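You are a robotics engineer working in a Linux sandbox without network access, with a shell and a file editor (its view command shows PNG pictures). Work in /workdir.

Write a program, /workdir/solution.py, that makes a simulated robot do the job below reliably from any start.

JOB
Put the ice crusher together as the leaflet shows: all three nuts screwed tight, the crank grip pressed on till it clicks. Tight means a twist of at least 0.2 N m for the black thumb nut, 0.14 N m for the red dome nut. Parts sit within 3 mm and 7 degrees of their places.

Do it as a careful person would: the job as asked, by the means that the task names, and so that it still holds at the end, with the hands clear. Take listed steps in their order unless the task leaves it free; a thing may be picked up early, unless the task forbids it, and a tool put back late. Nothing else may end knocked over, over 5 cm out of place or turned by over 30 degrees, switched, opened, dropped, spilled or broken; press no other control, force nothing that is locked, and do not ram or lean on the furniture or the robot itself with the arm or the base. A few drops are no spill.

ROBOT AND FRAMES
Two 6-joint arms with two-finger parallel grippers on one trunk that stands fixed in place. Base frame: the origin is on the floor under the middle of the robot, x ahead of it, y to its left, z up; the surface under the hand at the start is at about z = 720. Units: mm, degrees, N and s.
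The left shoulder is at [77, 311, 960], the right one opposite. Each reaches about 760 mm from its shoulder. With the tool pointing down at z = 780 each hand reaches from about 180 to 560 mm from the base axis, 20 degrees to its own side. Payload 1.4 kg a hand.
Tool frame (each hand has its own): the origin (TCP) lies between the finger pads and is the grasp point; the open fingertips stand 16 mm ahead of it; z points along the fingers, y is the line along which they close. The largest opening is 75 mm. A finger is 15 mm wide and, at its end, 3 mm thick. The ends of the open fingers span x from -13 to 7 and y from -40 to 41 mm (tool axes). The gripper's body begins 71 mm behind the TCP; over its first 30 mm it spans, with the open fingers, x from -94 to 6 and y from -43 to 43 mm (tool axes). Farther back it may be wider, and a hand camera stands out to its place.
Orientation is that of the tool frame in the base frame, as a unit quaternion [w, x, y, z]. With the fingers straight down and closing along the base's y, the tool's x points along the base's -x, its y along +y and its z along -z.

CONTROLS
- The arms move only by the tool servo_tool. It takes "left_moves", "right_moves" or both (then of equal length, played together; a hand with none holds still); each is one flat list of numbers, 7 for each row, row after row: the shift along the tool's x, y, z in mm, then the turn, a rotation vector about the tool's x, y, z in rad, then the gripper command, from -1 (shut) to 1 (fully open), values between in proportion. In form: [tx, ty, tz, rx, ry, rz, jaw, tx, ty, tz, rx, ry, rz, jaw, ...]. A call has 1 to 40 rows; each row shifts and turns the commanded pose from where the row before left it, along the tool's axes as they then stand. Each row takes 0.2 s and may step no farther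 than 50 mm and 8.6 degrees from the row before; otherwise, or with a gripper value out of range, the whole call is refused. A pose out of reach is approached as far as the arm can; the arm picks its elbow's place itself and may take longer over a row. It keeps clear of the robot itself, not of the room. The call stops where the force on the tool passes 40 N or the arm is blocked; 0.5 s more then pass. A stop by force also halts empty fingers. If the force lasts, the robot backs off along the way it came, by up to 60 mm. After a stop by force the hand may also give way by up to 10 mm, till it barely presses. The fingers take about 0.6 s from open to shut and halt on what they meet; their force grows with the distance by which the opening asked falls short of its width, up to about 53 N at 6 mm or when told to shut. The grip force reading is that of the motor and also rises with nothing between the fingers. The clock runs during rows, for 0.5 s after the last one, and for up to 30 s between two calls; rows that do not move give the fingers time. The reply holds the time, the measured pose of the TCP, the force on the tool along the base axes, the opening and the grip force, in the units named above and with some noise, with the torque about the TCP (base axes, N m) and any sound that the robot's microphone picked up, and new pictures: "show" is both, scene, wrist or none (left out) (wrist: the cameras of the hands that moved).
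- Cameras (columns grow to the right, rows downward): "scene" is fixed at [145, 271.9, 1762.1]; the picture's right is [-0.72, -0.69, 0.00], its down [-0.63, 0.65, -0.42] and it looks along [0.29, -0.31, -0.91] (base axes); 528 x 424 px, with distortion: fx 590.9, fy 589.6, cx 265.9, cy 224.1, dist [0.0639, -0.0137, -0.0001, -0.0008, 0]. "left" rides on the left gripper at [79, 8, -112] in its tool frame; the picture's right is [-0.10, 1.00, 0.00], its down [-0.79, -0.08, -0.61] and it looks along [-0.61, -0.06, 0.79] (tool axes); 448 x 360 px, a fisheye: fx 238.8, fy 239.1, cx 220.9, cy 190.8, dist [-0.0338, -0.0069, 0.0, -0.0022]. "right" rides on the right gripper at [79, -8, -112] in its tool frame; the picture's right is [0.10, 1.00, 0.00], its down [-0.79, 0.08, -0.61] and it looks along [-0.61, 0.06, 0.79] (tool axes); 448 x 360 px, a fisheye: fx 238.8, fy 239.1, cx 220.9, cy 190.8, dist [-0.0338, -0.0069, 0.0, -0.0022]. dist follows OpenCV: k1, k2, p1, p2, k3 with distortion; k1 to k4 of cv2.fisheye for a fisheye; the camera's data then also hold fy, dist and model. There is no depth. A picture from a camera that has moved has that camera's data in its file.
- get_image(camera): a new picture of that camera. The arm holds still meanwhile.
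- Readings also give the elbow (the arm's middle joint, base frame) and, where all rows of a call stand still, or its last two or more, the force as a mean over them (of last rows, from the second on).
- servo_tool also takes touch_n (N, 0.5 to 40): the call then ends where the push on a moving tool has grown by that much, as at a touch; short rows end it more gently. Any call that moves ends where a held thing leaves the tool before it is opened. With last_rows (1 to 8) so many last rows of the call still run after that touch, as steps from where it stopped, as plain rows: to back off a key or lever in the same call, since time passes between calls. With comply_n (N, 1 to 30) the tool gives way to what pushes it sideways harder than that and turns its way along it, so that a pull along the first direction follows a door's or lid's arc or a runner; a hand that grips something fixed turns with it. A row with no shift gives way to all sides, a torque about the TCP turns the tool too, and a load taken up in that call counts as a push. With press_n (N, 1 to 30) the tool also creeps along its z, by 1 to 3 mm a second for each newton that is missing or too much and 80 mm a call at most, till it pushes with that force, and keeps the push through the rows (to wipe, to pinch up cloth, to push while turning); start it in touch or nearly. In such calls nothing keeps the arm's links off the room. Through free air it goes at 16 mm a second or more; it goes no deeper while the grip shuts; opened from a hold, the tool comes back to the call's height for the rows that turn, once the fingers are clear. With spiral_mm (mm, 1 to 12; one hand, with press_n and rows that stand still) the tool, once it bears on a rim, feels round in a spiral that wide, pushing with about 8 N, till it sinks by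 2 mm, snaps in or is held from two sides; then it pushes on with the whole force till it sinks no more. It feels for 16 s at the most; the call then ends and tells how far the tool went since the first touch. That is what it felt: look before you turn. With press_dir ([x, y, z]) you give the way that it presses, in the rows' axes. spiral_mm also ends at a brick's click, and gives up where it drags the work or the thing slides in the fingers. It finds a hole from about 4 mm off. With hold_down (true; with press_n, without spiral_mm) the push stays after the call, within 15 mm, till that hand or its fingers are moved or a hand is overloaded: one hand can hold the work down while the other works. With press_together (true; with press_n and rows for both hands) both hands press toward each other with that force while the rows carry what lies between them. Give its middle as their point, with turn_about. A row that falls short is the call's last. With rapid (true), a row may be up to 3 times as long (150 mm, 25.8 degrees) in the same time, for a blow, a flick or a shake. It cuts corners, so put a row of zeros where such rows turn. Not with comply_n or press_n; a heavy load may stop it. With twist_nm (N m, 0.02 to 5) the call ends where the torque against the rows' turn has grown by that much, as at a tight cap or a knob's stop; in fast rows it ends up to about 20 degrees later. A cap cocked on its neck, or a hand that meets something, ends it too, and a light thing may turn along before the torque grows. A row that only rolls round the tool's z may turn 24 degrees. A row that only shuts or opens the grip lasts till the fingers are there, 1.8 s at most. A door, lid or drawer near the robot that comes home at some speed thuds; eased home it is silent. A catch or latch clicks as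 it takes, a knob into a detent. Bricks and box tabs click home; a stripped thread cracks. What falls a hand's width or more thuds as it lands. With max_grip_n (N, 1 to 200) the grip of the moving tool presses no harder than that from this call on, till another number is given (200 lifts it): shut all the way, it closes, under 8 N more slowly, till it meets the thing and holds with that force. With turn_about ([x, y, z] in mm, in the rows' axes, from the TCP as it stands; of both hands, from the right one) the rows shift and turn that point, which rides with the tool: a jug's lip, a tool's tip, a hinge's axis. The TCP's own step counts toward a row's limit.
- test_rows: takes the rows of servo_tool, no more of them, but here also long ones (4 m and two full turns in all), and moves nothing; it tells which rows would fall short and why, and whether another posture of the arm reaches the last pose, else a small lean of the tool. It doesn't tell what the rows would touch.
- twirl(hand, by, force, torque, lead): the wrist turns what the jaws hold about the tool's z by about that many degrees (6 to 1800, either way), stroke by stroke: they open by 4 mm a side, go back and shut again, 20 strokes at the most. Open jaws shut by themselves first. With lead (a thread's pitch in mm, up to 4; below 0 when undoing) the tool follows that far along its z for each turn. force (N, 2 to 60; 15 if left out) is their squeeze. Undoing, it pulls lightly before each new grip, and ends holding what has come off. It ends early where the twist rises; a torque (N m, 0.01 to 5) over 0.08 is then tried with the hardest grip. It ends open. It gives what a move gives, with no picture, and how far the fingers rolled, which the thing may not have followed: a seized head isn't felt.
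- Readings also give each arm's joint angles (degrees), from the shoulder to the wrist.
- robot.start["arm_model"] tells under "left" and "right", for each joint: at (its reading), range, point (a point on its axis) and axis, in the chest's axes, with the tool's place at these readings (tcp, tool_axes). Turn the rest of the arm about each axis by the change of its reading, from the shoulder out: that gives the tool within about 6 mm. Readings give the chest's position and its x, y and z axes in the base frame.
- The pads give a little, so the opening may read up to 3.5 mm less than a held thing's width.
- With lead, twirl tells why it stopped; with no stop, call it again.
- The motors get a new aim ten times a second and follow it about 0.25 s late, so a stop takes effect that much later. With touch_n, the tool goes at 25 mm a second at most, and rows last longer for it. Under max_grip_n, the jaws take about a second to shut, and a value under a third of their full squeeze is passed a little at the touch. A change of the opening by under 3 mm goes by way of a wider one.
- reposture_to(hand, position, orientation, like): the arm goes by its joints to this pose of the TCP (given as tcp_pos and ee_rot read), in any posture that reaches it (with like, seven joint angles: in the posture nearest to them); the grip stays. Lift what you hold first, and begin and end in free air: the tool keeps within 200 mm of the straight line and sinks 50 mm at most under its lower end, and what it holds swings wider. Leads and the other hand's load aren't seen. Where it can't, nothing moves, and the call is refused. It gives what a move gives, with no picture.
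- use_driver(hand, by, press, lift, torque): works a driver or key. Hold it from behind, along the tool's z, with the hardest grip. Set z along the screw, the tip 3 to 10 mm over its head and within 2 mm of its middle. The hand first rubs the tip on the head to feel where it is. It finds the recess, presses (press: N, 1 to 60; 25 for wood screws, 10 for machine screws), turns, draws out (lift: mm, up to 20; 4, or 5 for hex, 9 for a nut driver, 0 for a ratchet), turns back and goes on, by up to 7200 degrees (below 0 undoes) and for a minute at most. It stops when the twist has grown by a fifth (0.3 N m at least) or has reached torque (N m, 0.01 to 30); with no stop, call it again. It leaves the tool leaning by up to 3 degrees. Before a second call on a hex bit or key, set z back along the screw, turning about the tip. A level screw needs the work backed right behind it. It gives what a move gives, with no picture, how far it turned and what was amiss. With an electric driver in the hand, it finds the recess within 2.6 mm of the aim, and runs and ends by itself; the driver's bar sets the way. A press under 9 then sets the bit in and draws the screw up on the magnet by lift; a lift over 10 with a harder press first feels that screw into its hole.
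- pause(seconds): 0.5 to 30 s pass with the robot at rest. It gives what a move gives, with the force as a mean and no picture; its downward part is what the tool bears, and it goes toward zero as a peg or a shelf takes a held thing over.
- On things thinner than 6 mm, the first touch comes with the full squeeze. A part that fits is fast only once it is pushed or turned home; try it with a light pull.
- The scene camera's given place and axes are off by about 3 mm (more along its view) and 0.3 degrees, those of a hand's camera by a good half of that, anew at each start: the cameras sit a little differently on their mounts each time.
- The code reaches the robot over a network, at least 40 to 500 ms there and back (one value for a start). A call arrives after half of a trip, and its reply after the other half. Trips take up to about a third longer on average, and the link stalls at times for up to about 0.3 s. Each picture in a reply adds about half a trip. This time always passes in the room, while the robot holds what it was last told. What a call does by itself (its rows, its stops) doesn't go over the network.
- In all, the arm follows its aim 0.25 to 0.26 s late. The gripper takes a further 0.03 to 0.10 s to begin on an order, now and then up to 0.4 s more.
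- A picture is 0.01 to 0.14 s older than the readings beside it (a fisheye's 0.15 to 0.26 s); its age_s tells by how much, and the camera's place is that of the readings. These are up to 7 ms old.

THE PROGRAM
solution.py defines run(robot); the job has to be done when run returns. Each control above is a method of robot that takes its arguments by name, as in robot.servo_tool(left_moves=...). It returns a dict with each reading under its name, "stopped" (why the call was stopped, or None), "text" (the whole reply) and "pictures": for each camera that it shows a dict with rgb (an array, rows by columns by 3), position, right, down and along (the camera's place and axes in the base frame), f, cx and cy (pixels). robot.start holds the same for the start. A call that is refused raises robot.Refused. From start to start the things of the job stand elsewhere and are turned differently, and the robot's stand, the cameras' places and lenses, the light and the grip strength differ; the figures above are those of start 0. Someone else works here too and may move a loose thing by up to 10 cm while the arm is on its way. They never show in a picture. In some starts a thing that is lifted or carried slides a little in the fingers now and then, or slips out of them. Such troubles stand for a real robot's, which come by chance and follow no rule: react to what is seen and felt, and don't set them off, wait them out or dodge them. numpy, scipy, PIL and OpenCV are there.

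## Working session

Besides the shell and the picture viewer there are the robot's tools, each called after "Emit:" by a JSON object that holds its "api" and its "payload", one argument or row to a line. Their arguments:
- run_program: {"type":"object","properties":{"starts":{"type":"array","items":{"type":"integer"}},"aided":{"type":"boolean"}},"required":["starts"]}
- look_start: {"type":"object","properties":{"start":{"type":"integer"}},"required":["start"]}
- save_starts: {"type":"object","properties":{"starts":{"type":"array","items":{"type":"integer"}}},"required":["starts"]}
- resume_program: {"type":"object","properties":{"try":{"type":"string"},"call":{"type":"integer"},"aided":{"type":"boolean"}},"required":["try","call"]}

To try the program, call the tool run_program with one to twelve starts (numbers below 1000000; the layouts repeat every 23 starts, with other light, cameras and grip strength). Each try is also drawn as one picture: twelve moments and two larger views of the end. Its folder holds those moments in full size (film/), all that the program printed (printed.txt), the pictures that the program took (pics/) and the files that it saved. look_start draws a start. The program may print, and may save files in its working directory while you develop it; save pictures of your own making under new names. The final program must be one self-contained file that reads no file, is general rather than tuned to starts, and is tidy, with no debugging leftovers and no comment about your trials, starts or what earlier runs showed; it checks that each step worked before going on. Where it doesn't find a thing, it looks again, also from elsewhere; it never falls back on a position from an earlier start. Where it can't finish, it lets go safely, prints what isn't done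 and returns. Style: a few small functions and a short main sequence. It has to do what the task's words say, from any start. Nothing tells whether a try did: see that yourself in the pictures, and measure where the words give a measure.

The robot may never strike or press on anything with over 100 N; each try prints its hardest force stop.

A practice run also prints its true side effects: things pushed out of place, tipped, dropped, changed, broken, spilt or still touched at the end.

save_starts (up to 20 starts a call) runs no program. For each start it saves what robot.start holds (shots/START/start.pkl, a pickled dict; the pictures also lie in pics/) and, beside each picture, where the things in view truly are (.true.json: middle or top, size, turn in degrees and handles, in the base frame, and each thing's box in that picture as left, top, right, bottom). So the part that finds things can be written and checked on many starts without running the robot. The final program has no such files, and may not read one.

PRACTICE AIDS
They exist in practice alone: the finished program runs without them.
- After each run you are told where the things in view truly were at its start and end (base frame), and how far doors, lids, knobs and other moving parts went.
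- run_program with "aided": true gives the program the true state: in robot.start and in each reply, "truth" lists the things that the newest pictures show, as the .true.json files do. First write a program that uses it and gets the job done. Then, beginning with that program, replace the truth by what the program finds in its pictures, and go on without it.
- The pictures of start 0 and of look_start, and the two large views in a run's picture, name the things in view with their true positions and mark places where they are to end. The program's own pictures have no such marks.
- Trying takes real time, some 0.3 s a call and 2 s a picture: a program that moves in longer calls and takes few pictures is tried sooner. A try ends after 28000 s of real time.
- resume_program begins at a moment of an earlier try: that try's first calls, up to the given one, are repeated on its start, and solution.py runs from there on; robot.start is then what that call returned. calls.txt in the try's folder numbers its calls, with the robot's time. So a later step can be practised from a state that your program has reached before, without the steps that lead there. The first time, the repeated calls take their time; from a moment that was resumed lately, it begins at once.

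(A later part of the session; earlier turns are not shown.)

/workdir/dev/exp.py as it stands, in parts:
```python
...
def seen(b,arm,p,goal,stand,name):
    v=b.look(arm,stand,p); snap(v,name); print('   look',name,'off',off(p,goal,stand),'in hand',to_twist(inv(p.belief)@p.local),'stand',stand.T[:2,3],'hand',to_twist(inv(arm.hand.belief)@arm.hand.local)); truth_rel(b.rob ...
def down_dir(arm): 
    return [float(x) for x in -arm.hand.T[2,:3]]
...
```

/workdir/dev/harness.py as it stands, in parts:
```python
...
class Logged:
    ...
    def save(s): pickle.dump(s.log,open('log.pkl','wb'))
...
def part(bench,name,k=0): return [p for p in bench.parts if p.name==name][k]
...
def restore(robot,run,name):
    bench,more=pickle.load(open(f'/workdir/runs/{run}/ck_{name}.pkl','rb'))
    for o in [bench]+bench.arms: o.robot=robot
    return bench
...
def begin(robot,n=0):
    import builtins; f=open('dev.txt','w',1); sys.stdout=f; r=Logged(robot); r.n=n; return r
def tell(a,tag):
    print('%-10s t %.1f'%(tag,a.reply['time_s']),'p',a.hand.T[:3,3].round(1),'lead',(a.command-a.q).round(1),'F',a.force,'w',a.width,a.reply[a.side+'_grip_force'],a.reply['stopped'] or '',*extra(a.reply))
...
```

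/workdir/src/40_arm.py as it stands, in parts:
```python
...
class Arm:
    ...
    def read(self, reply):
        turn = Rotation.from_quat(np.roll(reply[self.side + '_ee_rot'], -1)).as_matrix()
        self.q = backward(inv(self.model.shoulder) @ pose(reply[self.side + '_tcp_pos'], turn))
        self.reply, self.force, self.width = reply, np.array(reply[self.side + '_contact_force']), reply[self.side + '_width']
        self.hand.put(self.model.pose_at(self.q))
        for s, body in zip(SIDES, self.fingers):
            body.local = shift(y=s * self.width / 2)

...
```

```bash
cd /workdir && cat src/50_bench.py src/60_plan.py
```

```text
# ---------------------------------------------------------------- what stands on the table

FLAT = firmness(2, 2, .05, .05, .05, 1)
PITCHES = (0, 15, 30, 42, 52)
FINGERTIP = np.array([(7, 0, 14.5), (0, 0, 16), (-9, 0, 12), (-28, 0, -14)])

# How each part is pinched: its width there, the pinch's distance from its axis, and heights for the fingertips.
PINCHES = {'cup': (57, 0, (48,)), 'housing': (8, 0, (62, 78)), 'bush': (20, 0, (2.5,)), 'ring': (59, 0, (26,)),
           'rotor': (19, 0, (42, 58)), 'hopper': (4, 41, (38,)), 'lid': (33.5, 0, (11,)), 'crank': (24.4, 0, (2.5,)),
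           'nut': (25, 0, (3.5,)), 'dome': (24.4, 0, (3.5,)), 'grip': (22, 0, (16,)), 'stand': (18, STUD, (85,))}


def pinches(kind):
    """The hand's possible poses in the part's frame, each with its pitch."""
    _, aside, tips = PINCHES[kind]
    for tip, pitch, turn, s in itertools.product(tips, PITCHES, range(0, 360, 15), SIDES if aside else (1,)):
        drop = -moved(aimed(0, pitch), FINGERTIP)[:, 2].min()
        yield spin(2, turn) @ shift(-1.5 - pitch / 20, s * aside, tip + drop) @ aimed(0, pitch), pitch


class Room:
    """The obstacles, as points, and how far a hand stays from them."""

    def __init__(self, bench, without=()):
        self.to_board = inv(bench.board.T)
        bodies = [b for b in bench.parts + bench.furniture if b not in without and not bench.holder(b)]
        self.points = np.vstack([moved(b.T, b.skin) for b in bodies])
        self.few = self.points[np.unique((self.points / 9).round(), axis=0, return_index=True)[1]]

    def ground(self, points):
        x, y, _ = abs(moved(self.to_board, points)).T
        return np.where((x < 303) & (y < 153), BOARD, TABLE)

    def gap(self, hulls, T, limit, rough=False):
        """The least distance, up to a limit, between anything and these (hull, offset) pairs of a hand at T."""
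        corners = moved(T, np.vstack([hull.corners + offset for hull, offset in hulls]))
        points = self.few if rough else self.points
        points = points[points[:, 2] > corners[:, 2].min() - limit]
        points = moved(inv(T), points[((points > corners.min(0) - limit) & (points < corners.max(0) + limit)).all(1)])
        return min(limit, (corners[:, 2] - self.ground(corners)).min() + 3,
                   *(hull.distance(points - offset).min(initial=limit) for hull, offset in hulls))


def hand_hulls(arm, width):
    hulls = [(hull, np.zeros(3)) for hull in arm.hulls]
    return hulls + [(hull, np.array([0, s * width / 2, 0])) for s, f in zip(SIDES, arm.fingers) for hull in f.solids]


class Bench:
    """The robot and all that it knows of the table."""

    def __init__(self, robot):
        self.robot, self.arms = robot, [Arm(robot, side) for side in ('left', 'right')]
        self.board = Body('board', SHAPES['board'], gap=50)
        self.parts, self.random = [], np.random.default_rng(0)
        leaflet = Hull('paper', [(x, y, z) for x in (-135, 305) for y, z in ((235, 0), (370, 270), (420, 270), (420, 0))])
        self.furniture = [Body('leaflet', [leaflet], parent=self.board, gap=12),
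                          Body('trunk', [box('hand', (0, 125), (-200, 200), (700, 1000))], gap=12)]

    def holder(self, body):
        return next((arm for arm in self.arms if arm.hand in body.chain()), None)

    def look(self, arm, *subjects):
        """Takes a picture; measures the hand's pose from the things around it, and the subjects' poses too."""
        picture = self.robot.get_image(camera=arm.side)['pictures'][arm.side]
        arm.q = backward(inv(arm.model.shoulder) @ camera_pose(picture) @ inv(arm.mount))
        expected, firm = arm.model.expect(arm.q)
        arm.hand.put(expected, None, firm)
        things = [self.board] + self.parts
        view = View(picture, arm.camera, things + arm.fingers + [arm.palm])
        marks = [b for b in things if not self.holder(b) and not set(b.chain()) & set(subjects)]
        sweep([view], arm.hand, marks)
        fit([view], [arm.hand], marks, (6, 3))
        for body in subjects:
            sweep([view], body, [b for b in things if body in b.chain()])
        gained = fit([view], [arm.hand, *subjects], things, (4, 2))
        arm.model.learn(arm.q, arm.hand.local, gained[:6, :6] / 4)
        return view

    def travel(self, arm, T):
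        """Takes the hand to a pose by a way that keeps clear of everything."""
        room, hulls = Room(self), hand_hulls(arm, arm.width)
        if arm.load:
            hulls.append((Hull('hand', moved(inv(arm.hand.T) @ arm.load.T, arm.load.skin[::5])), np.zeros(3)))
        start, goal = arm.q, arm.model.joints_for(T)
        ends = [(q, room.gap(hulls, arm.model.pose_at(q), 25, True)) for q in (start, goal)]

        def free(q):
            wanted = min(25, *(gap - 2 + 1.5 * abs(q - end).max() for end, gap in ends))
            return room.gap(hulls, arm.model.pose_at(q), 25, True) >= wanted

        for attempt in range(400):
            size = min(attempt / 40, 1) ** .5
            lift = self.random.uniform([-12, -40, -20, -25, -15, -30], [12, -5, 30, 25, 15, 30], (2, 6)) * size
            vias = np.clip([start + lift[0], goal + lift[1]], LOWEST, HIGHEST)
            stops = [start, *(vias if attempt else []), goal]
            if all(map(free, self.random.permutation(along(stops, 2)))):
                return arm.follow(along(stops, 6), rest=3)
        raise Setback(f'no free way for the {arm.side} hand')


def along(stops, pace):
    """Joint angles along a broken line, at most so many degrees apart."""
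    return np.vstack([np.linspace(a, b, int(abs((b - a) * [1.2, 1.2, 1.2, 1, 1, .8]).max() / pace) + 2)[1:]
                      for a, b in zip(stops, stops[1:])])


# ---------------------------------------------------------------- choosing a hand and a pinch

HOVER = 45


def raised(T, by):
    return shift(z=by) @ T


def opening(kind):
    return min(75, PINCHES[kind][0] + 26)


class Chooser:
    """Rates poses of a hand by how well they are reached and how clear of things they are."""

    def __init__(self, bench, part):
        self.room, self.known = Room(bench, [b for b in bench.parts if part in b.chain()]), {}

    def cost(self, arm, T, width, heights):
        key = arm.side, width, heights, *T[:3].round(1).ravel()
            self.known[key] = self.rate(arm, T, width, heights)

    def rate(self, arm, T, width, heights):
        joints = [arm.model.joints_for(raised(T, h)) for h in (heights[0], heights[-1])]
        free = min(map(leeway, joints))
        if free < 0:
            return np.inf
        hulls = hand_hulls(arm, width)
        gap = min(self.room.gap(hulls, raised(T, h), 12) for h in heights)
        return np.inf if gap < 2.5 else 12 / (free + 3) + 12 / gap + abs(joints[0][4:]).sum() / 60


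def choose(bench, part, goals, heights):
    """The best (arm, pinch, goal) by which one pinch takes the part to one of the goals; None if there is none."""
    chooser, best, width = Chooser(bench, part), (np.inf, None), PINCHES[part.name][0]
    for arm, (pinch, pitch) in itertools.product(bench.arms, pinches(part.name)):
        cost = abs(pitch - 15) / 25 + chooser.cost(arm, part.T @ pinch, opening(part.name), (0, 20, HOVER))
        for goal in goals if cost < best[0] else ():
            total = cost + chooser.cost(arm, goal @ pinch, min(75, width + 10), heights)
            if total < best[0]:
                best = total, (arm, pinch, goal)
    return best[1]


def turned(T, step=15):
    return [T @ spin(2, turn) for turn in range(0, 360, step)]
```

```bash
cd /workdir && cat dev/harness.py dev/exp.py dev/load.py solution.py
```

```text
import sys, pickle, time, json, os
sys.path.insert(0,'/workdir/dev')
from load import *
S=load(); globals().update({k:v for k,v in S.__dict__.items() if not k.startswith('__')})
class Logged:
    def __init__(s,robot): s.r=robot; s.log=[]; s.start=robot.start; s.Refused=robot.Refused; s.n=0
    def __getattr__(s,name):
        f=getattr(s.r,name)
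        def g(**kw):
            t=time.time(); rep=f(**kw); s.n+=1; s.log.append(dict(call=name,kw=kw,rep=rep,real=time.time()-t)); return rep
        return g
    def save(s): pickle.dump(s.log,open('log.pkl','wb'))
def extra(rep):
    skip = ('tcp_pos', 'ee_rot', 'contact_force', 'moment', 'width', 'grip_force', 'joint angles', 'elbow', 'chest', 'joints allow', 'time_s', 'truth')
    return [l for l in rep['text'].split('\n') if not any(k in l.split(':')[0] for k in skip)]
import viz
NAMES={'crusher stand':'stand','steel catch cup':'cup','red mill housing':'housing','brass bush':'bush','toothed ring':'ring','toothed rotor':'rotor','white hopper':'hopper','blue hopper lid':'lid','crank arm':'crank','black thumb nut':'nut','red dome nut':'dome','black crank grip':'grip','crusher parts board':'board'}
MID=dict(stand=73.5,cup=34,housing=63,bush=6,ring=19.5,rotor=49,hopper=25,lid=12,crank=11,nut=7.5,dome=10,grip=17,board=4.5)
def truth_of(n):
    out=[]
    for k in range(n%23,40,23):
        for c in ('scene','left','right'):
            for t in json.load(open(f'/workdir/shots/{k}/pics/000_{c}.true.json'))['things']:
                if t['name'] in NAMES and not any(o['name']==t['name'] and np.allclose(o['centre'],t['centre'],atol=3) for o in out): out.append(t)
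    return out
def true_pose(t):
    g=NAMES[t['name']]; return shift(*t['centre'])@spin(2,t['yaw'])@shift(-28.5*(g=='crank'),0,-MID[g])
def from_truth(bench,n=0):
    for t in truth_of(n):
        g=NAMES[t['name']]; T=true_pose(t); T[2,3]=720 if abs(T[2,3]-720)<2 else 729 if abs(T[2,3]-729)<2 else T[2,3]
        if g=='crank' and n==0: T=pickle.load(open('/workdir/tmp/hands0.pkl','rb'))['crank']
        if g=='board': bench.board.put(T,None,FLAT)
        else: bench.parts.append(Body(g,SHAPES[g],T,None,FLAT))
def part(bench,name,k=0): return [p for p in bench.parts if p.name==name][k]
def checkpoint(bench,name,**more):
    r=bench.robot
    for o in [bench]+bench.arms: o.robot=None
    pickle.dump((bench,more),open(f'ck_{name}.pkl','wb'))
    for o in [bench]+bench.arms: o.robot=r
    print('CHECKPOINT',name,'call',r.n)
def restore(robot,run,name):
    bench,more=pickle.load(open(f'/workdir/runs/{run}/ck_{name}.pkl','rb'))
    for o in [bench]+bench.arms: o.robot=robot
    return bench
def snap(view,name,bodies=None):
    os.makedirs('ov',exist_ok=True); cv2.imwrite(f'ov/{name}.png',viz.draw(S,view,bodies,2,text=name))
def begin(robot,n=0):
    import builtins; f=open('dev.txt','w',1); sys.stdout=f; r=Logged(robot); r.n=n; return r
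def tell(a,tag):
    print('%-10s t %.1f'%(tag,a.reply['time_s']),'p',a.hand.T[:3,3].round(1),'lead',(a.command-a.q).round(1),'F',a.force,'w',a.width,a.reply[a.side+'_grip_force'],a.reply['stopped'] or '',*extra(a.reply))
def truth_rel(rep,*names):
    T=rep.get('truth') or []
    for t in T:
        if NAMES.get(t['name']) in names: print('   truth',NAMES[t['name']],t['centre'],'yaw',t['yaw'],'tilt',t['tilt'],t['foot_top_z'])
from harness import *
IN_HAND=firmness(1.5,1.5,1.,2,2,2)
def pick(b,arm,p,G,force=200):
    arm.jaw=opening(p.name)/37.5-1
    b.travel(arm,raised(p.T@G,HOVER)); tell(arm,'hover')
    v=b.look(arm,p); snap(v,p.name+'_hover'); print('   part moved',to_twist(inv(p.belief)@p.local),'hand',to_twist(inv(arm.hand.belief)@arm.hand.local))
    arm.go(raised(p.T@G,10),12); tell(arm,'near')
    v=b.look(arm,p); print('   part moved',to_twist(inv(p.belief)@p.local),'hand',to_twist(inv(arm.hand.belief)@arm.hand.local))
    arm.go(p.T@G,6); tell(arm,'at'); print('   off',to_twist(inv(p.T@G)@arm.hand.T))
    v=b.look(arm,p); snap(v,p.name+'_at'); print('   off',to_twist(inv(p.T@G)@arm.hand.T))
    arm.open_to(0,force); tell(arm,'shut')
    L=inv(arm.hand.T)@p.T; c=(inv(arm.hand.T)@p.T@G)[1,3]; L=shift(y=-c)@L
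    p.put(L,arm.hand,IN_HAND); arm.load=p
    arm.go(raised(arm.hand.T,HOVER),12); tell(arm,'lifted')
    v=b.look(arm,p); snap(v,p.name+'_held'); print('   in hand',to_twist(inv(p.belief)@p.local),support([v],p))
def aim(b,arm,p,goal,h,stand):
    return raised(stand.T@goal,h)@inv(p.local)
def off(p,goal,stand): return to_twist(inv(stand.T@goal)@p.T)
def align(b,arm,p,goal,stand,tol=.7,n=4):
    for k in range(n):
        e=p.T[:3,3]-(stand.T@goal)[:3,3]; print('   align',e)
        if np.hypot(*e[:2])<tol: break
        arm.nudge(p.T[:3,3],-e[:2],[3,4])
def seen(b,arm,p,goal,stand,name):
    v=b.look(arm,stand,p); snap(v,name); print('   look',name,'off',off(p,goal,stand),'in hand',to_twist(inv(p.belief)@p.local),'stand',stand.T[:2,3],'hand',to_twist(inv(arm.hand.belief)@arm.hand.local)); truth_rel(b.robot.log[-1]['rep'],p.name,'stand'); print('   est',moved(p.T,np.array([0,0,MID[p.name]])))
def down_dir(arm): 
    return [float(x) for x in -arm.hand.T[2,:3]]
def resync(arm):
    T=arm.model.shoulder@forward(arm.q); x,y,z,w=Rotation.from_matrix(T[:3,:3]).as_quat(); q=arm.q
    arm.read(arm.robot.reposture_to(hand=arm.side,position=T[:3,3].tolist(),orientation=[w,x,y,z])); arm.command=q
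def release(b,arm,p,stand,up=50):
    arm.open_to(min(75,PINCHES[p.name][0]+12)); p.put(inv(stand.T)@p.T,stand,firmness(1,1,2,1,1,2)); arm.load=None
    arm.go(raised(arm.hand.T,up),12); tell(arm,'away')
def park(b,arm): b.travel(arm,shift(300,380*arm.sign,960)@aimed(0,10))
def calibrate(b):
    for arm in b.arms:
        views=[]
        for p,yaw,pitch in (((450,130*arm.sign,960),-25*arm.sign,15),((400,220*arm.sign,900),-10*arm.sign,0)):
            b.travel(arm,shift(*p)@aimed(yaw,pitch)); v=b.look(arm); print(arm.side,to_twist(inv(arm.hand.belief)@arm.hand.local),support([v],b.board))
            fit([v],[arm.camera],arm.fingers,(4,2)); print('  mount',arm.camera.local[:3,3]-arm.mount[:3,3])
        park(b,arm)
import glob, types, sys, pickle, numpy as np, os
os.environ.setdefault('OMP_NUM_THREADS', '1')
np.set_printoptions(precision=2, suppress=True, linewidth=200)
def source(upto='99'):
    return ''.join(open(f).read() for f in sorted(glob.glob('/workdir/src/*.py')) if os.path.basename(f)[:2] <= upto)
def load(upto='99'):
    S = types.ModuleType('S'); sys.modules['S'] = S
    for f in sorted(glob.glob('/workdir/src/*.py')):
        if os.path.basename(f)[:2] <= upto: exec(compile(open(f).read(), f, 'exec'), S.__dict__)
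    return S
import sys; sys.path.insert(0,'/workdir/dev')
from exp import *
def run(robot):
    robot=begin(robot); b=Bench(robot); from_truth(b); st=part(b,'stand')
    try:
        calibrate(b); checkpoint(b,'cal')
        p=part(b,'cup'); t=time.time(); arm,G,goal=choose(b,p,turned(st.T@shift(z=13.7)),(0,20)); print(arm.side,G.round(2),time.time()-t); goal=inv(st.T)@goal
        pick(b,arm,p,G)
        b.travel(arm,aim(b,arm,p,goal,25,st)); tell(arm,'over'); seen(b,arm,p,goal,st,'cup_over')
        arm.go(aim(b,arm,p,goal,11,st),6); seen(b,arm,p,goal,st,'cup_near'); align(b,arm,p,goal,st); seen(b,arm,p,goal,st,'cup_al')
        arm.go(aim(b,arm,p,goal,-3,st),4); tell(arm,'down'); seen(b,arm,p,goal,st,'cup_in')
        release(b,arm,p,st); seen(b,arm,p,goal,st,'cup_left'); checkpoint(b,'cup')
        p=part(b,'housing'); arm,G,goal=choose(b,p,turned(st.T@shift(z=88.7),180),(0,20,50)); print(arm.side,G.round(2)); goal=inv(st.T)@goal
        pick(b,arm,p,G)
        b.travel(arm,aim(b,arm,p,goal,50,st)); tell(arm,'over'); seen(b,arm,p,goal,st,'h_over')
        arm.go(aim(b,arm,p,goal,40,st),6); seen(b,arm,p,goal,st,'h_near'); align(b,arm,p,goal,st); seen(b,arm,p,goal,st,'h_al'); checkpoint(b,'housing_over',goal=goal)
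    finally: robot.save()
```

View /workdir/start0/pics/000_scene.png

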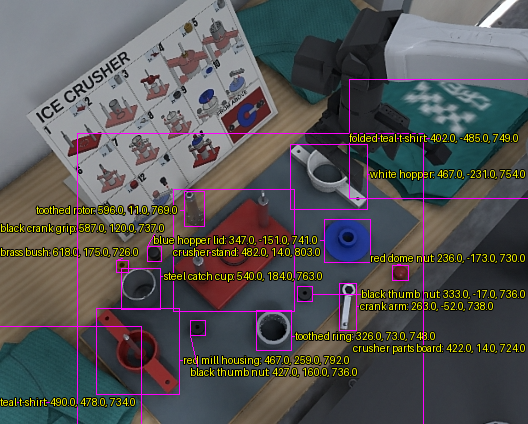

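```bash
cd /workdir && cat runs/008_start0/dev.txt | cut -c1-220; ls runs/008_start0 runs/008_start0/ov; cat dev/viz.py dev/mont.py dev/tune.py dev/models0.py dev/t_geom.py dev/t_world.py
```

```text
left [ 1.54 -1.32 -2.24 -2.15 -0.4   0.75] (np.float64(0.6832042487346961), 128)
  mount [1.98 0.44 0.18]
left [-2.51 -0.73  0.06 -0.12  0.03  0.05] (np.float64(0.6781593246695535), 119)
  mount [2.03 0.41 0.29]
right [ 4.26 -7.64  4.84  0.96  4.14  1.45] (np.float64(0.8919134220278406), 114)
  mount [0.23 1.56 1.58]
right [-1.19  0.39 -1.17  0.29 -0.06 -0.39] (np.float64(0.8197517942962262), 103)
  mount [0.23 1.58 1.53]
CHECKPOINT cal call 10
left [[-0.93  0.26  0.25 -2.17]
 [ 0.25  0.97 -0.07  0.58]
 [-0.26  0.   -0.97 63.82]
 [ 0.    0.    0.    1.  ]] 0.7801337242126465
hover      t 25.2 p [534.4 183.6 834.1] lead [-0.1  1.3 -1.7 -0.4  0.8 -0.6] F [-8.9  2.2 -0.5] w 74.9 0.0  left_mean force: [-8.79, 2.11, -0.53] right_mean force: [3.89, -0.45, 2.58]
   part moved [-0.32  0.1   0.01 -0.01 -0.01  0.  ] hand [ 1.3   0.41  0.73 -0.03 -0.18 -0.19]
near       t 28.2 p [536.4 183.8 802.7] lead [-0.1  1.3  0.5 -0.7  0.7 -0.4] F [0.2 0.1 3.1] w 74.9 0.0  left_mean force: [0.63, 0.15, 2.55] right_mean force: [4.0, -0.02, 2.07]
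   part moved [-0.23 -0.17  0.   -0.   -0.01  0.  ] hand [-0.22 -0.15 -0.28 -0.15  0.02 -0.09]
at         t 30.8 p [537.  185.  793.3] lead [ 0.1  1.4  0.4 -0.7 -0.3  0.6] F [-2.   0.1  3.1] w 74.9 0.2  left_mean force: [-0.49, -0.29, 2.07] right_mean force: [3.88, -0.32, 1.7]
   off [ 0.53  0.53 -0.62  0.08  0.06 -0.21]
   off [ 1.22 -0.42 -0.51 -0.18  0.2  -0.02]
shut       t 33.7 p [536.6 184.7 792.8] lead [ 0.   1.4  0.3 -0.6 -0.4  0.4] F [-5.4  1.1  4.1] w 56.4 52.8  left_mean force: [-3.71, 0.47, 2.72] right_mean force: [3.72, -0.39, 1.91]
lifted     t 35.6 p [533.4 185.2 831. ] lead [ 0.  -1.6 -1.5  0.8 -0.3  0.4] F [-0.2 -0.1 -4. ] w 56.4 53.2  left_mean force: [-0.24, -0.12, -4.37] right_mean force: [3.62, -0.05, 1.6]
   in hand [ 1.86 -0.59  1.47 -0.41 -1.93 -0.  ] (np.float64(0.6543145723878946), 171)
over       t 40.2 p [476.5  16.7 824.3] lead [-0.2  0.9 -1.6  0.7  0.6 -0.5] F [-8.9  6.6 -1.9] w 56.4 53.1  left_mean force: [-9.26, 6.03, -2.11] right_mean force: [3.17, -0.37, 1.6]
   look cup_over off [-2.14  4.64 18.78  0.87  0.95  0.07] in hand [ 1.83 -0.08  1.38  0.02 -1.85 -0.  ] stand [483.   14.1] hand [-1.02  2.    0.87  0.15  0.1  -0.17]
   truth stand [482.0, 14.0, 803.0] yaw -90.0 tilt 0 [729.0, 876.0]
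   truth cup [481.0, 18.0, 795.0] yaw 1.0 tilt 3 [759.0, 831.0]
   est [481.37  18.27 795.47]
   look cup_near off [-0.08  3.13  9.64  0.56  0.32  0.14] in hand [ 1.82  0.05  1.44  0.09 -1.88 -0.  ] stand [483.05  14.03] hand [-0.07  0.87  0.8  -0.23  0.05 -0.06]
   truth stand [482.0, 14.0, 803.0] yaw -90.0 tilt 0 [729.0, 876.0]
   truth cup [483.0, 17.0, 785.0] yaw 1.0 tilt 2 [750.0, 821.0]
   est [483.12  16.86 786.34]
   align [-0.09  3.13  9.64]
   align [-0.13  0.73  6.45]
   align [-0.38  0.12  6.53]
   look cup_al off [-1.33  0.36  5.42  0.07  1.21  0.05] in hand [ 1.09  0.02  0.63  0.19 -0.98  0.  ] stand [483.16  14.03] hand [-0.    0.21  0.36 -0.06  0.02 -0.02]
   truth stand [482.0, 14.0, 803.0] yaw -90.0 tilt 0 [729.0, 876.0]
   truth cup [482.0, 14.0, 782.0] yaw 1.0 tilt 2 [747.0, 817.0]
   est [482.51  14.39 782.12]
down       t 49.4 p [479.3  16.1 808.6] lead [-0.3 -1.   1.3 -1.9  1.  -0.2] F [ 9.  -6.   1.9] w 56.4 52.8  left_mean force: [9.69, -5.36, 1.59] right_mean force: [2.82, -0.4, 1.22]
   look cup_in off [-1.81  0.18  2.58 -0.26  0.96  0.19] in hand [ 0.67  0.06  0.15  0.26 -0.49  0.  ] stand [483.21  14.  ] hand [ 0.31 -0.4  -0.45  0.2   0.05 -0.04]
   truth stand [482.0, 14.0, 803.0] yaw -90.0 tilt 0 [729.0, 876.0]
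   truth cup [482.0, 14.0, 780.0] yaw 1.0 tilt 1 [745.0, 814.0]
   est [481.94  14.38 779.29]
away       t 54.4 p [479.5  16.5 855.8] lead [-0.3 -1.6 -1.2  0.8  0.4 -0.1] F [ 0.5  1.7 -3.8] w 69.6 0.1  left_mean force: [0.01, 0.56, -3.27] right_mean force: [2.61, -0.52, 1.32]
   look cup_left off [-2.3   0.7   2.95  0.13  0.16  0.28] in hand [-0.37 -0.13  0.42  0.48 -0.94  0.  ] stand [482.97  14.15] hand [-0.71  0.24  1.19  0.07  0.04 -0.01]
   truth stand [482.0, 14.0, 803.0] yaw -90.0 tilt 0 [729.0, 876.0]
   truth cup [482.0, 14.0, 779.0] yaw 1.0 tilt 0 [745.0, 813.0]
   est [480.73  14.78 779.64]
CHECKPOINT cup call 31
left [[-0.61 -0.71  0.35 -2.12]
 [-0.61  0.71  0.35 -2.12]
 [-0.5   0.   -0.87 78.06]
 [ 0.    0.    0.    1.  ]]
hover      t 63.0 p [460.9 258.  847.1] lead [-0.2  0.7  0.5  0.4 -0.6  0.7] F [1.  0.  2.2] w 34.6 0.1  left_mean force: [0.6, 0.19, 1.61] right_mean force: [2.32, -0.47, 0.88]
   part moved [ 0.37  0.72 -0.01 -0.   -0.   -0.09] hand [-1.04  1.34 -2.27  0.33  0.03 -0.4 ]
near       t 65.8 p [464.7 258.3 816.7] lead [ 0.   0.9  1.  -1.3 -0.5  1. ] F [ 0.2 -0.2  2.6] w 34.6 0.2  left_mean force: [0.32, -0.25, 2.85] right_mean force: [2.27, -0.4, 1.05]
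   part moved [-0.14  0.87 -0.    0.01  0.   -0.02] hand [ 1.35 -0.3  -1.6   0.11  0.06  0.06]
at         t 68.3 p [464.4 257.4 807.5] lead [ 0.1  1.   0.9 -1.3 -0.5  0.8] F [-0.1 -0.1  2.4] w 34.6 0.0  left_mean force: [0.1, -0.76, 2.88] right_mean force: [2.64, -0.34, 0.98]
   off [ 0.18  0.05 -0.6  -0.07  0.11 -0.07]
   off [ 0.85 -0.77 -0.66 -0.12  0.02  0.15]
shut       t 70.5 p [464.  257.2 807.1] lead [ 0.2  1.   0.8 -1.3 -0.7  0.8] F [ 0.5 -1.1  3.1] w 7.2 53.0  left_mean force: [0.4, -0.92, 3.3] right_mean force: [2.29, -0.16, 0.92]
lifted     t 72.4 p [459.  257.1 846.3] lead [ 0.1 -2.1 -1.3 -0.2 -0.2  0.6] F [-1.3 -0.9 -6.1] w 7.2 53.0  left_mean force: [-0.19, -0.24, -6.19] right_mean force: [2.37, -0.6, 0.77]
   in hand [ 0.77  0.43 -0.21 -0.21 -0.52 -0.32] (np.float64(0.5416165941828308), 521)
over       t 80.3 p [477.8  18.4 939.7] lead [ 0.   0.5  0.5  0.3 -0.4  0.9] F [ 2.8 -2.   2.1] w 7.2 53.1  left_mean force: [1.92, -1.45, 1.84] right_mean force: [1.79, -0.43, 0.83]
   look h_over off [-3.81 -4.06 41.02 -0.92  1.77 -0.76] in hand [-1.91 -2.85 -3.92 -0.49  0.71 -1.43] stand [483.03  14.3 ] hand [-1.16  0.18 -0.64 -0.09  0.05 -0.02]
   truth stand [482.0, 14.0, 803.0] yaw -90.0 tilt 0 [729.0, 876.0]
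   truth housing [480.0, 16.0, 921.0] yaw -90.0 tilt 3 [853.0, 988.0]
   est [479.99  16.25 921.68]
   look h_near off [-0.18 -2.77 37.51 -0.94  1.04  0.21] in hand [-2.1  -2.54 -4.94 -0.9   1.35 -0.87] stand [483.15  14.47] hand [ 0.48 -0.67  0.32  0.06  0.2   0.2 ]
   truth stand [482.0, 14.0, 803.0] yaw -90.0 tilt 0 [729.0, 876.0]
   truth housing [481.0, 13.0, 918.0] yaw -90.0 tilt 1 [853.0, 983.0]
   est [481.45  13.57 918.19]
   align [-2.76  0.19 37.51]
   align [-2.83  0.06 37.7 ]
   align [-2.63  0.26 37.8 ]
   align [-2.73  0.36 37.8 ]
   look h_al off [ 0.07 -2.84 37.37 -1.    0.96  0.37] in hand [-2.05 -2.64 -4.95 -1.01  1.38 -0.82] stand [483.04  14.42] hand [ 0.05 -0.64  0.14  0.22 -0.07 -0.02]
   truth stand [482.0, 14.0, 803.0] yaw -90.0 tilt 0 [729.0, 876.0]
   truth housing [481.0, 13.0, 918.0] yaw -90.0 tilt 1 [853.0, 983.0]
   est [481.34  13.37 918.05]
CHECKPOINT housing_over call 49
runs/008_start0:
calls.txt
ck_cal.pkl
ck_cup.pkl
ck_housing_over.pkl
dev.txt
film
film.png
log.pkl
ov
pics
printed.txt
solution.py

runs/008_start0/ov:
cup_al.png
cup_at.png
cup_held.png
cup_hover.png
cup_in.png
cup_left.png
cup_near.png
cup_over.png
h_al.png
h_near.png
h_over.png
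housing_at.png
housing_held.png
housing_hover.png
import cv2, numpy as np
def draw(S, view, bodies=None, s=3, crop=None, text='', gamma=.8, around=None, half=60):
    bodies = bodies or [b for b in view.bodies if b.solids]
    im = np.clip(view.rgb[..., ::-1], 0, 255)
    im = cv2.resize((255 * (im / 255) ** gamma).astype(np.uint8), None, fx=s, fy=s, interpolation=cv2.INTER_CUBIC)
    if bodies != 'none':
        o = S.Outline(view, bodies).search(2); gap, w = o.misfit(.8)
        for p, k in zip(o.pixels, w):
            cv2.circle(im, tuple(np.int32(np.round(((p + .5) * s - .5) * 16))), 12 if s < 4 else 18, (0, 255, 0) if k > .4 else (0, 220, 255) if k > .15 else (255, 0, 255), -1, cv2.LINE_AA, 4)
    if around is not None:
        u = view.project(np.array(around, float)[None])[0]; crop = (int(u[0] - half), int(u[1] - half), int(u[0] + half), int(u[1] + half))
    if crop:
        im = cv2.warpAffine(im, np.array([[1, 0, -round(crop[0] * s)], [0, 1, -round(crop[1] * s)]], float), (round((crop[2] - crop[0]) * s), round((crop[3] - crop[1]) * s)))
    cv2.putText(im, str(text), (4, 16), 0, .55, (0, 255, 255), 1)
    return im
def sheet(ims, cols=3, out='/workdir/tmp/m.png'):
    h = max(i.shape[0] for i in ims); w = max(i.shape[1] for i in ims)
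    ims = [cv2.copyMakeBorder(i, 0, h - i.shape[0], 0, w - i.shape[1], 0) for i in ims]
    while len(ims) % cols: ims.append(ims[0] * 0)
    cv2.imwrite(out, np.vstack([np.hstack(ims[j:j + cols]) for j in range(0, len(ims), cols)]))
import sys, cv2, numpy as np, os
def mont(files, out='/workdir/tmp/m.png', cols=2, s=2.0, crop=None, gamma=0.8):
    ims=[]
    for f in files:
        im=cv2.imread(f) if isinstance(f,str) else f
        if crop: im=im[crop[1]:crop[3],crop[0]:crop[2]]
        im=cv2.resize(im,None,fx=s,fy=s,interpolation=cv2.INTER_CUBIC)
        im=(255*(im/255.)**gamma).astype(np.uint8)
        if isinstance(f,str): cv2.putText(im,os.path.basename(f)[:-4],(4,16),0,0.55,(0,255,255),1)
        ims.append(im)
    h=max(i.shape[0] for i in ims); w=max(i.shape[1] for i in ims)
    ims=[cv2.copyMakeBorder(i,0,h-i.shape[0],0,w-i.shape[1],0) for i in ims]
    while len(ims)%cols: ims.append(ims[0]*0)
    cv2.imwrite(out,np.vstack([np.hstack(ims[j:j+cols]) for j in range(0,len(ims),cols)]))
if __name__=='__main__':
    a=sys.argv[1:]
    kw={}
    while '=' in a[0]:
        k,v=a.pop(0).split('='); kw[k]=eval(v) if k!='out' else v
    mont(a,**kw)
import sys; sys.path.insert(0,'/workdir/dev')
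from load import *
import viz, json, time
from scipy.spatial import cKDTree
S=load('39'); globals().update({k:v for k,v in S.__dict__.items() if not k.startswith('__')})
import models0 as M
def tool_of(r,c): return pose(r[c+'_tcp_pos'],Rotation.from_quat(r[c+'_ee_rot'],scalar_first=True).as_matrix())
def cam_of(p):
    u,_,v=np.linalg.svd(np.c_[p['right'],p['down'],p['along']]); return pose(p['position'],u@v)
def mount(side):
    s=1 if side=='left' else -1
    u,_,v=np.linalg.svd(np.array([[-.098*s,.9952,0],[-.786,-.0775*s,-.6135],[-.6106,-.0602*s,.7897]]).T)
    return pose([78.7,8*s,-112.1],u@v)
def tune(views, free, groups, reaches=(4,3,2), targets=None, hold=.02):
    """groups: {name: [bodies]}; M.P[name] dict of params; M.build(name, body)"""
    keys=[(g,k) for g in groups for k in M.P[g] if k not in M.FIXED.get(g,'').split()]
    def rebuild():
        for g in groups:
            for b in groups[g]: b.reshape(M.build(g,b))
    for reach in reaches:
        alt={}
        for g,k in keys:
            M.P[g][k]+=.01
            for b in groups[g]: alt[b,k]=M.build(g,b)
            M.P[g][k]-=.01
        outs=[];Js=[]
        for v in views:
            bs=[b for b in v.bodies if b.solids and (targets is None or b in targets)]
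            o=Outline(v,bs).search(reach); J=np.einsum('ni,nij->nj',o.normals,o.flow(free)); K=np.zeros((len(J),len(keys)))
            sl=np.einsum('ni,nij->nj',o.normals,v.slopes(o.points)); eye=v.camera.T[:3,3]
            for i,b in enumerate(bs):
                m=o.owner==i
                if not m.any(): continue
                T=b.T; sp=3.5*max(np.linalg.norm(moved(T,b.middle)-eye),110)/v.focal[0]
                for j,(g,k) in enumerate(keys):
                    if b not in groups[g]: continue
                    P=np.vstack([s.edges(moved(inv(T),eye),sp)[0] for s in alt[b,k]])
                    d,ix=cKDTree(P).query(o.local[m]); dP=(P[ix]-o.local[m])*(d<.04)[:,None]/.01
                    K[m,j]=(dP@T[:3,:3].T*sl[m]).sum(1)
            outs.append(o);Js.append(np.c_[J,K])
        n=6*len(free); dp=np.zeros(len(keys))
        for sigma in np.geomspace(reach/2,.7,5):
            H=np.zeros((n+len(keys),)*2); g_=np.zeros(len(H))
            for o,J in zip(outs,Js):
                sh=(J[:,n:]@dp)[:,None]; o.offset=o.offset-sh; gap,w=o.misfit(sigma); o.offset=o.offset+sh
                H+=J.T*w@J; g_+=J.T@(w*gap)
            for k,b in enumerate(free):
                s=slice(6*k,6*k+6); H[s,s]+=b.info; g_[s]-=b.info@to_twist(inv(b.belief)@b.local)
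            H[n:,n:]+=np.eye(len(keys))*hold*25; g_[n:]-=hold*25*dp
            x=np.linalg.solve(H,g_)
            for b,st in zip(free,x[:n].reshape(-1,6)): b.local=b.local@from_twist(st)
            dp+=x[n:]
        for (g,k),d in zip(keys,dp): M.P[g][k]+=d
        rebuild()
    sd=np.sqrt(np.diag(np.linalg.inv(H))[n:])
    for g in groups: print(g,' '.join('%s=%.1f(%.1f)'%(k,M.P[g][k],s) for (gg,k),s in zip(keys,sd) if gg==g))
import sys, types, numpy as np
S=sys.modules['S']; Lathe,Hull,box,prism,tube=S.Lathe,S.Hull,S.box,S.prism,S.tube
P=dict(
 finger=dict(tx=7.2,tz=14.3,ts=.7,fx=.4,fz=13.,ax=-9.3,az=9.6,bx=-27,by=.4,ks=6.5,kz=-17,ms=21.6,mz=-54.7,ns=24.3,nx=7.9,cy=1.8,dy=2.),
 stand=dict(a=100,b=60,t=12,ri=30.5,ro=33.5,rh=15,px=80,pr=8,ph=116,sr=3,th=132,top=147),
 cup=dict(ro=28.8,ri=26,h=68,rb=28.5),
 housing=dict(ro=34,ri=30.5,h=40,w=11,l=91,w0=32,hx=80,hr=3.5,sr=4,th=113,top=126,hub=9,hubh=6,sw=3),
 bush=dict(ro=10,ri=4.3,h=12),
 ring=dict(ro=29.5,ri=23,h=39),
 rotor=dict(r0=15,z0=18,r1=10,z1=28,z2=86,af=14,h=98,ri=4.3),
 hopper=dict(l=91,w=11,t=10,hx=80,hr=3.5,rn=34,ri=27,zn=12,zc=33,ro=42.5,rt=39.5,h=50),
 lid=dict(ro=44,z0=3,z1=6,rh=15.5,ri=9,h=24),
 crank=dict(ro=13,h=10,af=14,w=7,l=70,z0=0.1,t=6,px=62,pr=3,top=22),
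 nut=dict(ro=12.2,ri=3,h=15,z0=4,rc=8),
 dome=dict(ro=12.2,z0=10,r1=10.5,r2=6.5,h=20),
 grip=dict(r0=8,z0=14,z1=19,ro=11.5,z2=31,rt=9,h=34),
 board=dict(a=300,b=150,t=9),
)
FIXED=dict(board='t',stand='',finger='')
def build(g,b=None):
    p=types.SimpleNamespace(**P[g])
    if g=='finger':
        s=b.sign
        A=[(p.tx,0,p.tz),(p.tx,p.ts,p.tz),(p.fx,0,p.fz),(p.fx,p.ts,p.fz),(p.ax,0,p.az),(p.bx,p.by,-14),(p.bx,p.by+2,-14),(p.tx,0,p.kz),(p.tx,p.ks,p.kz)]
        B=[(p.bx,p.by,-14),(p.bx,p.by+2,-14),(p.tx,0,p.kz),(p.tx,p.ks,p.kz),(p.nx,p.ms,p.mz),(p.nx,p.ns,-70),(p.nx,2,-70),(-44,p.cy,-31),(-44,6,-31),(-44,p.cy,-70),(-44,p.ns,-70),(-44,p.ms-1,p.mz)]
        C=[(-44,p.cy,-31),(-44,6,-31),(-44,p.cy,-70),(-44,p.ns,-70),(-44,p.ms-1,p.mz),(-94,p.dy,-57),(-94,p.dy,-70),(-94,20,-70),(-94,20,-60)]
        return [Hull('hand',np.array(c,float)*[1,s,1]) for c in (A,B,C)]
    if g=='board': return [box('mat',(-p.a,p.a),(-p.b,p.b),(0,p.t))]
    if g=='stand':
        o=[box('red',(-p.a,p.a),(-p.b,p.b),(0,p.t)),tube('black',p.ri,p.ro,p.t,p.rh)]
        for x in (-p.px,p.px): o+=[tube('steel',0,p.pr,p.t,p.ph,(x,0)),tube('steel',0,p.sr,p.ph,p.th,(x,0)),tube('thread',0,p.sr+.01,p.th,p.top,(x,0))]
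        return o
    if g=='cup': return [Lathe('steel',[(0,0),(p.rb,0),(p.ro,p.h),(p.ri,p.h),(p.ri,3)]),tube('hole',0,p.ri,2,3)]
    if g=='housing':
        o=[tube('red',p.ri,p.ro,0,p.h),tube('red',0,p.hub,0,p.hubh),box('red',(-31,31),(-p.sw,p.sw),(0,p.hubh-.5)),tube('steel',0,p.sr,p.hubh,p.th),tube('thread',0,p.sr+.01,p.th,p.top)]
        for s in (-1,1): o+=[box('red',(s*32,s*p.l),(-p.w,p.w),(p.w0,p.h)),tube('hole',0,p.hr,p.h-1,p.h+.05,(s*p.hx,0))]
        return o
    if g=='bush': return [tube('brass',0,p.ro,0,p.h),tube('hole',0,p.ri,p.h-1,p.h+.05)]
    if g=='ring': return [tube('steel',p.ri,p.ro,0,p.h)]
    if g=='rotor': return [Lathe('steel',[(0,0),(p.r0,0),(p.r0,p.z0),(p.r1,p.z1),(p.r1+.01,p.z2),(0,p.z2)]),prism('steel',6,p.af,(p.z2,p.h)),tube('hole',0,p.ri,p.h-1,p.h+.05)]
    if g=='hopper':
        o=[Lathe('white',[(p.ri,0),(p.rn,0),(p.rn,p.zn),(p.ro,p.zc),(p.ro,p.h),(p.rt,p.h),(p.rt,p.zc),(p.ri,p.zn),(p.ri,0)])]
        for s in (-1,1): o+=[box('white',(s*31,s*p.l),(-p.w,p.w),(0,p.t)),tube('hole',0,p.hr,p.t-1,p.t+.05,(s*p.hx,0))]
        return o
    if g=='lid': return [Lathe('blue',[(0,0),(39,0),(39,p.z0),(p.ro,p.z0),(p.ro,p.z1),(p.rh,p.z1),(p.rh,p.h),(0,p.h)]),tube('hole',0,p.ri,p.h-1,p.h+.05)]
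    if g=='crank': return [tube('steel',0,p.ro,0,p.h),prism('hole',6,p.af,(p.h-1,p.h+.05),phase=PH),box('steel',(10,p.l),(-p.w,p.w),(p.z0,p.t)),tube('steel',0,p.pr,p.t,p.top,(p.px,0))]
    if g=='nut': return [Lathe('black',[(0,0),(p.rc,0),(p.rc,p.z0),(p.ro,p.z0),(p.ro,p.h),(0,p.h)]),tube('hole',0,p.ri,p.h-1,p.h+.05)]
    if g=='dome': return [Lathe('red',[(0,0),(p.ro,0),(p.ro,p.z0),(p.r1,15),(p.r2,18.5),(0,p.h)])]
    if g=='grip': return [Lathe('black',[(0,0),(p.r0,0),(p.r0,p.z0),(p.ro,p.z1),(p.ro,p.z2),(p.rt,p.h),(0,p.h)])]
PH=0
RESET={}
from t_world import *
import os
def setup():
    if os.path.exists('/workdir/tmp/P.pkl'):
        for g,d in pickle.load(open('/workdir/tmp/P.pkl','rb')).items():
            for k,x in d.items():
                if k in M.P[g] and k not in M.RESET.get(g,'').split(): M.P[g][k]=x
    W=world0(); V=views0(W); H=pickle.load(open('/workdir/tmp/hands0.pkl','rb'))
    V=[v for v in V if v.name not in '4_133l 5_090r 5_092r 5_095r 5_097r'.split()]
    for v in V: v.hand.local=H[v.name]; v.hand.info=firmness(15,15,15,5,5,5)
    for k,b in W.items():
        if k in H: b.local=H[k]
    return W,V,H
def store(W,V,H):
    H.update({v.name:v.hand.local for v in V}); H.update({k:b.local for k,b in W.items()})
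    pickle.dump(H,open('/workdir/tmp/hands0.pkl','wb')); pickle.dump(M.P,open('/workdir/tmp/P.pkl','wb'))
def show(W,V,k,n=6,s=None,out='/workdir/tmp/m.png',skip=0):
    b=W[k]; c=moved(b.T,b.middle)
    V=[v for v in V if v.holds(v.project(c[None]))[0]]
    vs=sorted(V,key=lambda v:-len(Outline(v,[b]).points)/np.linalg.norm(v.camera.T[:3,3]-c)**.5)[skip:skip+n]; ims=[]
    for v in vs:
        half=int(b.radius*239/np.linalg.norm(v.camera.T[:3,3]-c)*1.0+3); sc=132/half
        ims.append(viz.draw(S,v,[b],sc,around=c,half=half,text=v.name)[:264,:264])
    for v in vs:
        half=int(b.radius*239/np.linalg.norm(v.camera.T[:3,3]-c)*1.0+3); sc=132/half
        ims.append(viz.draw(S,v,'none',sc,around=c,half=half,text=v.name,gamma=.6)[:264,:264])
    return ims
if __name__=='__main__':
    W,V,H=setup()
    for v in V:
        if v.name=='4_086r':
            v.hand.local=v.hand.belief@from_twist([5,-12,4,1,3.5,1.3]); fit([v],[v.hand],list(W.values()),(10,5,3))
    for it in range(2):
        t=time.time()
        for k,b in W.items():
            if k=='nut2': continue
            bs=[b]+([W['nut2']] if k=='nut' else [])
            tune(V,bs,{k:bs},(4,2.5) if it==0 else (2.5,),bs)
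        for v in V: fit([v],[v.hand],list(W.values()),(4,2))
        print(time.time()-t)
    store(W,V,H)
    for k,b in W.items(): print(k,to_twist(inv(b.belief)@b.local))
from tune import *
NAMES={'crusher stand':'stand','steel catch cup':'cup','red mill housing':'housing','brass bush':'bush','toothed ring':'ring','toothed rotor':'rotor','white hopper':'hopper','blue hopper lid':'lid','crank arm':'crank','black thumb nut':'nut','red dome nut':'dome','black crank grip':'grip','crusher parts board':'board'}
def world0():
    W={}
    for t in json.load(open('/workdir/shots/0/pics/000_scene.true.json'))['things']:
        g=NAMES.get(t['name'])
        if not g: continue
        T=shift(*t['centre'][:2],t['foot_top_z'][0])@spin(2,t['yaw']); info=firmness(.3,.3,.01,.01,.01,.3)
        if g=='crank': T=shift(*t['centre'])@spin(2,t['yaw'])@spin(1,14)@shift(-28.5,0,-11); info=firmness(1,1,1,3,2,1)
        b=Body(g,local=T,info=info); b.reshape(M.build(g,b)); W[g+('2' if g in W else '')]=b
    return W
def fingers(width,parent):
    fs=[]
    for s in (-1,1):
        b=Body('f',local=shift(y=s*width/2),parent=parent); b.sign=s; b.reshape(M.build('finger',b)); fs.append(b)
    return fs+[Body('palm',[box('hand',(-94,8),(-70,70),(-100,-63))],parent=parent)]
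OFF=dict(left=(.7,-.4,-2.2),right=(0,1,-.8))
def views0(W):
    V=[]
    for run,lo,hi in (('004',0,999),('005',40,104)):
        L=pickle.load(open(f'/workdir/runs/{run}_start0/log.pkl','rb'))
        files=sorted(glob.glob(f'/workdir/runs/{run}_start0/pics/*.png'))
        for i,r in enumerate(L):
            if r['tag']!='pic': continue
            for c,p in r['pictures'].items():
                if c=='scene': continue
                name=[f for f in files if f.endswith(c+'.png') and np.array_equal(cv2.imread(f)[...,::-1],p['rgb'])][0].split('/')[-1][:3]
                if not lo<=int(name)<=hi: continue
                hand=Body('hand',local=tool_of(r,c),info=firmness(5,5,5,3.5,3.5,3.5))
                cam=Body('cam',local=shift(*OFF[c])@mount(c),parent=hand)
                v=View(p,cam,list(W.values())+fingers(r[c+'_width'],hand)); v.hand,v.side,v.name,v.r=hand,c,run[2]+'_'+name+c[0],r; V.append(v)
    return V
if __name__=='__main__':
    W=world0(); V=views0(W); print(len(V))
    out={}
    for v in V:
        t=time.time(); sweep([v],v.hand,list(W.values())); t1=time.time(); a=to_twist(inv(v.hand.belief)@v.hand.local)
        fit([v],[v.hand],list(W.values()),(10,5,3)); t2=time.time()
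        o=Outline(v,list(W.values())).search(2).misfit(.8)[1]
        print(v.name,a,to_twist(inv(v.hand.belief)@v.hand.local),'%.2f %d'%(o.mean(),len(o)),'%.2f %.2f'%(t1-t,t2-t1)); out[v.name]=v.hand.local
    pickle.dump(out,open('/workdir/tmp/hands0.pkl','wb'))
```

```bash
cd /workdir && python - <<'E'
import re
s=open('dev/harness.py').read()
s=s.replace("""    for o in [bench]+bench.arms: o.robot=robot
    return bench""","""    for o in [bench]+bench.arms: o.robot=robot
    bench.more=more
    return bench""")
open('dev/harness.py','w').write(s)
E
cat > solution.py <<'E'
import sys; sys.path.insert(0,'/workdir/dev')
from exp import *
def still(arm,n,**o):
    rep=arm.robot.servo_tool(**{arm.side+'_moves':[0,0,0,0,0,0,arm.jaw]*n},show='none',**o); arm.read(rep); return rep
def run(robot):
    robot=begin(robot,49); b=restore(robot,'008_start0','housing_over'); st=part(b,'stand'); goal=b.more['goal']; arm=b.arms[0]; p=part(b,'housing')
    try:
        still(arm,3,press_n=10,spiral_mm=4,press_dir=down_dir(arm)); tell(arm,'spiral'); seen(b,arm,p,goal,st,'h_sp')
        still(arm,10,press_n=10,press_dir=down_dir(arm)); tell(arm,'press'); seen(b,arm,p,goal,st,'h_pr')
    finally: robot.save()
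E
```

```text
(no output)
```

Emit:
{"api": "resume_program", "payload": {
  "try": "008_start0",
  "call": 49,
  "aided": true
}}

```text
start 0: the program ran to its end; ended at 107 s after 4 calls; force stops 0; side effects: mill body is still touched; picture: runs/009_start0/film.png
truly, at the start (base frame, mm): crusher stand middle [482.0, 14.0, 803.0], turned -90.0 degrees; steel catch cup middle [540.0, 184.0, 763.0], turned 3.0 degrees; red mill housing middle [467.0, 259.0, 792.0], turned 0.0 degrees; brass bush middle [618.0, 175.0, 726.0], turned -36.0 degrees; toothed ring middle [326.0, 73.0, 748.0], turned 4.0 degrees; toothed rotor middle [596.0, 11.0, 769.0], turned -100.0 degrees; white hopper middle [467.0, -231.0, 754.0], turned 0.0 degrees; blue hopper lid middle [347.0, -151.0, 741.0], turned 180.0 degrees; crank arm middle [263.0, -52.0, 738.0], turned 124.0 degrees; black thumb nut middle [333.0, -17.0, 736.0], turned -151.0 degrees; black thumb nut middle [427.0, 160.0, 736.0], turned 49.0 degrees; red dome nut middle [236.0, -173.0, 730.0], turned 64.0 degrees; black crank grip middle [587.0, 120.0, 737.0], turned -174.0 degrees; crusher parts board middle [422.0, 14.0, 724.0], turned -90.0 degrees; teal t-shirt middle [490.0, 478.0, 734.0]; folded teal t-shirt middle [402.0, -485.0, 749.0], turned 1.0 degrees
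truly, at the end (base frame, mm): crusher stand middle [482.0, 14.0, 803.0], turned -90.0 degrees; steel catch cup middle [482.0, 14.0, 779.0], turned 1.0 degrees; red mill housing middle [500.0, 6.0, 886.0], turned -81.0 degrees; brass bush middle [618.0, 175.0, 726.0], turned -36.0 degrees; toothed ring middle [326.0, 73.0, 748.0], turned 4.0 degrees; toothed rotor middle [596.0, 11.0, 769.0], turned -100.0 degrees; white hopper middle [467.0, -231.0, 754.0], turned 0.0 degrees; blue hopper lid middle [347.0, -151.0, 741.0], turned 180.0 degrees; crank arm middle [263.0, -52.0, 738.0], turned 124.0 degrees; black thumb nut middle [333.0, -17.0, 736.0], turned -151.0 degrees; black thumb nut middle [427.0, 160.0, 736.0], turned 49.0 degrees; red dome nut middle [236.0, -173.0, 730.0], turned 64.0 degrees; black crank grip middle [587.0, 120.0, 737.0], turned -174.0 degrees; crusher parts board middle [422.0, 14.0, 724.0], turned -90.0 degrees; folded teal t-shirt middle [402.0, -485.0, 749.0], turned 1.0 degrees; leaflet middle [746.0, -70.0, 853.0], turned -91.0 degrees
```

```bash
cd /workdir && d=$(ls -d runs/* | tail -1); echo $d; cut -c1-420 $d/dev.txt; tail -5 $d/calls.txt | cut -c1-200
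```

```text
runs/009_start0
spiral     t 102.1 p [496.4   4.  912.2] lead [ 1.6 -0.6 -9.5 15.  -3.  -0.9] F [ 4.3 -2.6  0.6] w 7.2 52.5 stopped in row 3 (left hand): it sank and bears again, or is held from two sides; the commanded pose is now the measured one left_mean force: [1.05, -0.88, 5.88] right_mean force: [1.59, -0.22, 0.45] the left tool went since the first touch: [15.9, -10.0, -23.7] stopped in row 3 (left hand): it sank and bears a
   look h_sp off [13.14 26.86 13.61  8.22 -1.43  1.61] in hand [-0.82 -2.22 -4.22 -0.15 -0.   -0.25] stand [483.31  14.48] hand [-0.22  0.98 -0.58 -0.15  0.01  0.02]
   truth stand [482.0, 14.0, 803.0] yaw -90.0 tilt 0 [729.0, 876.0]
   truth housing [497.0, 6.0, 895.0] yaw -81.0 tilt 17 [806.0, 983.0]
   est [501.09   2.79 893.65]
press      t 106.2 p [501.6   2.1 902. ] lead [  1.7  -0.6 -13.2  21.1  -3.2  -1.3] F [ 2.1 -2.4  4.3] w 7.2 53.1  left_mean force: [4.87, -3.32, 3.3] right_mean force: [0.08, 0.31, 0.09]
   look h_pr off [15.2  32.64  3.92 11.11 -3.48  0.73] in hand [-2.77 -4.38 -3.93  0.45 -1.04 -0.83] stand [483.13  14.26] hand [-0.81  0.41 -0.75 -0.1  -0.08 -0.  ]
   truth stand [482.0, 14.0, 803.0] yaw -90.0 tilt 0 [729.0, 876.0]
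   truth housing [500.0, 6.0, 886.0] yaw -81.0 tilt 24 [789.0, 982.0]
   est [503.57   2.8  883.33]
49 88.6 s get_image
50 102.1 s servo_tool
51 102.4 s get_image
52 106.2 s servo_tool
53 106.4 s get_image
```

```bash
cd /workdir && ls runs/009_start0/film runs/009_start0/ov; rm -f tmp/m.png; python dev/mont.py cols=2 s=0.8 runs/008_start0/ov/h_al.png runs/009_start0/ov/h_sp.png
```

```text
runs/009_start0/film:
00_0s.png
01_8s.png
02_21s.png
03_28s.png
04_33s.png
05_40s.png
06_51s.png
07_62s.png
08_67s.png
09_79s.png
10_102s.png
11_107s.png

runs/009_start0/ov:
h_pr.png
h_sp.png
```

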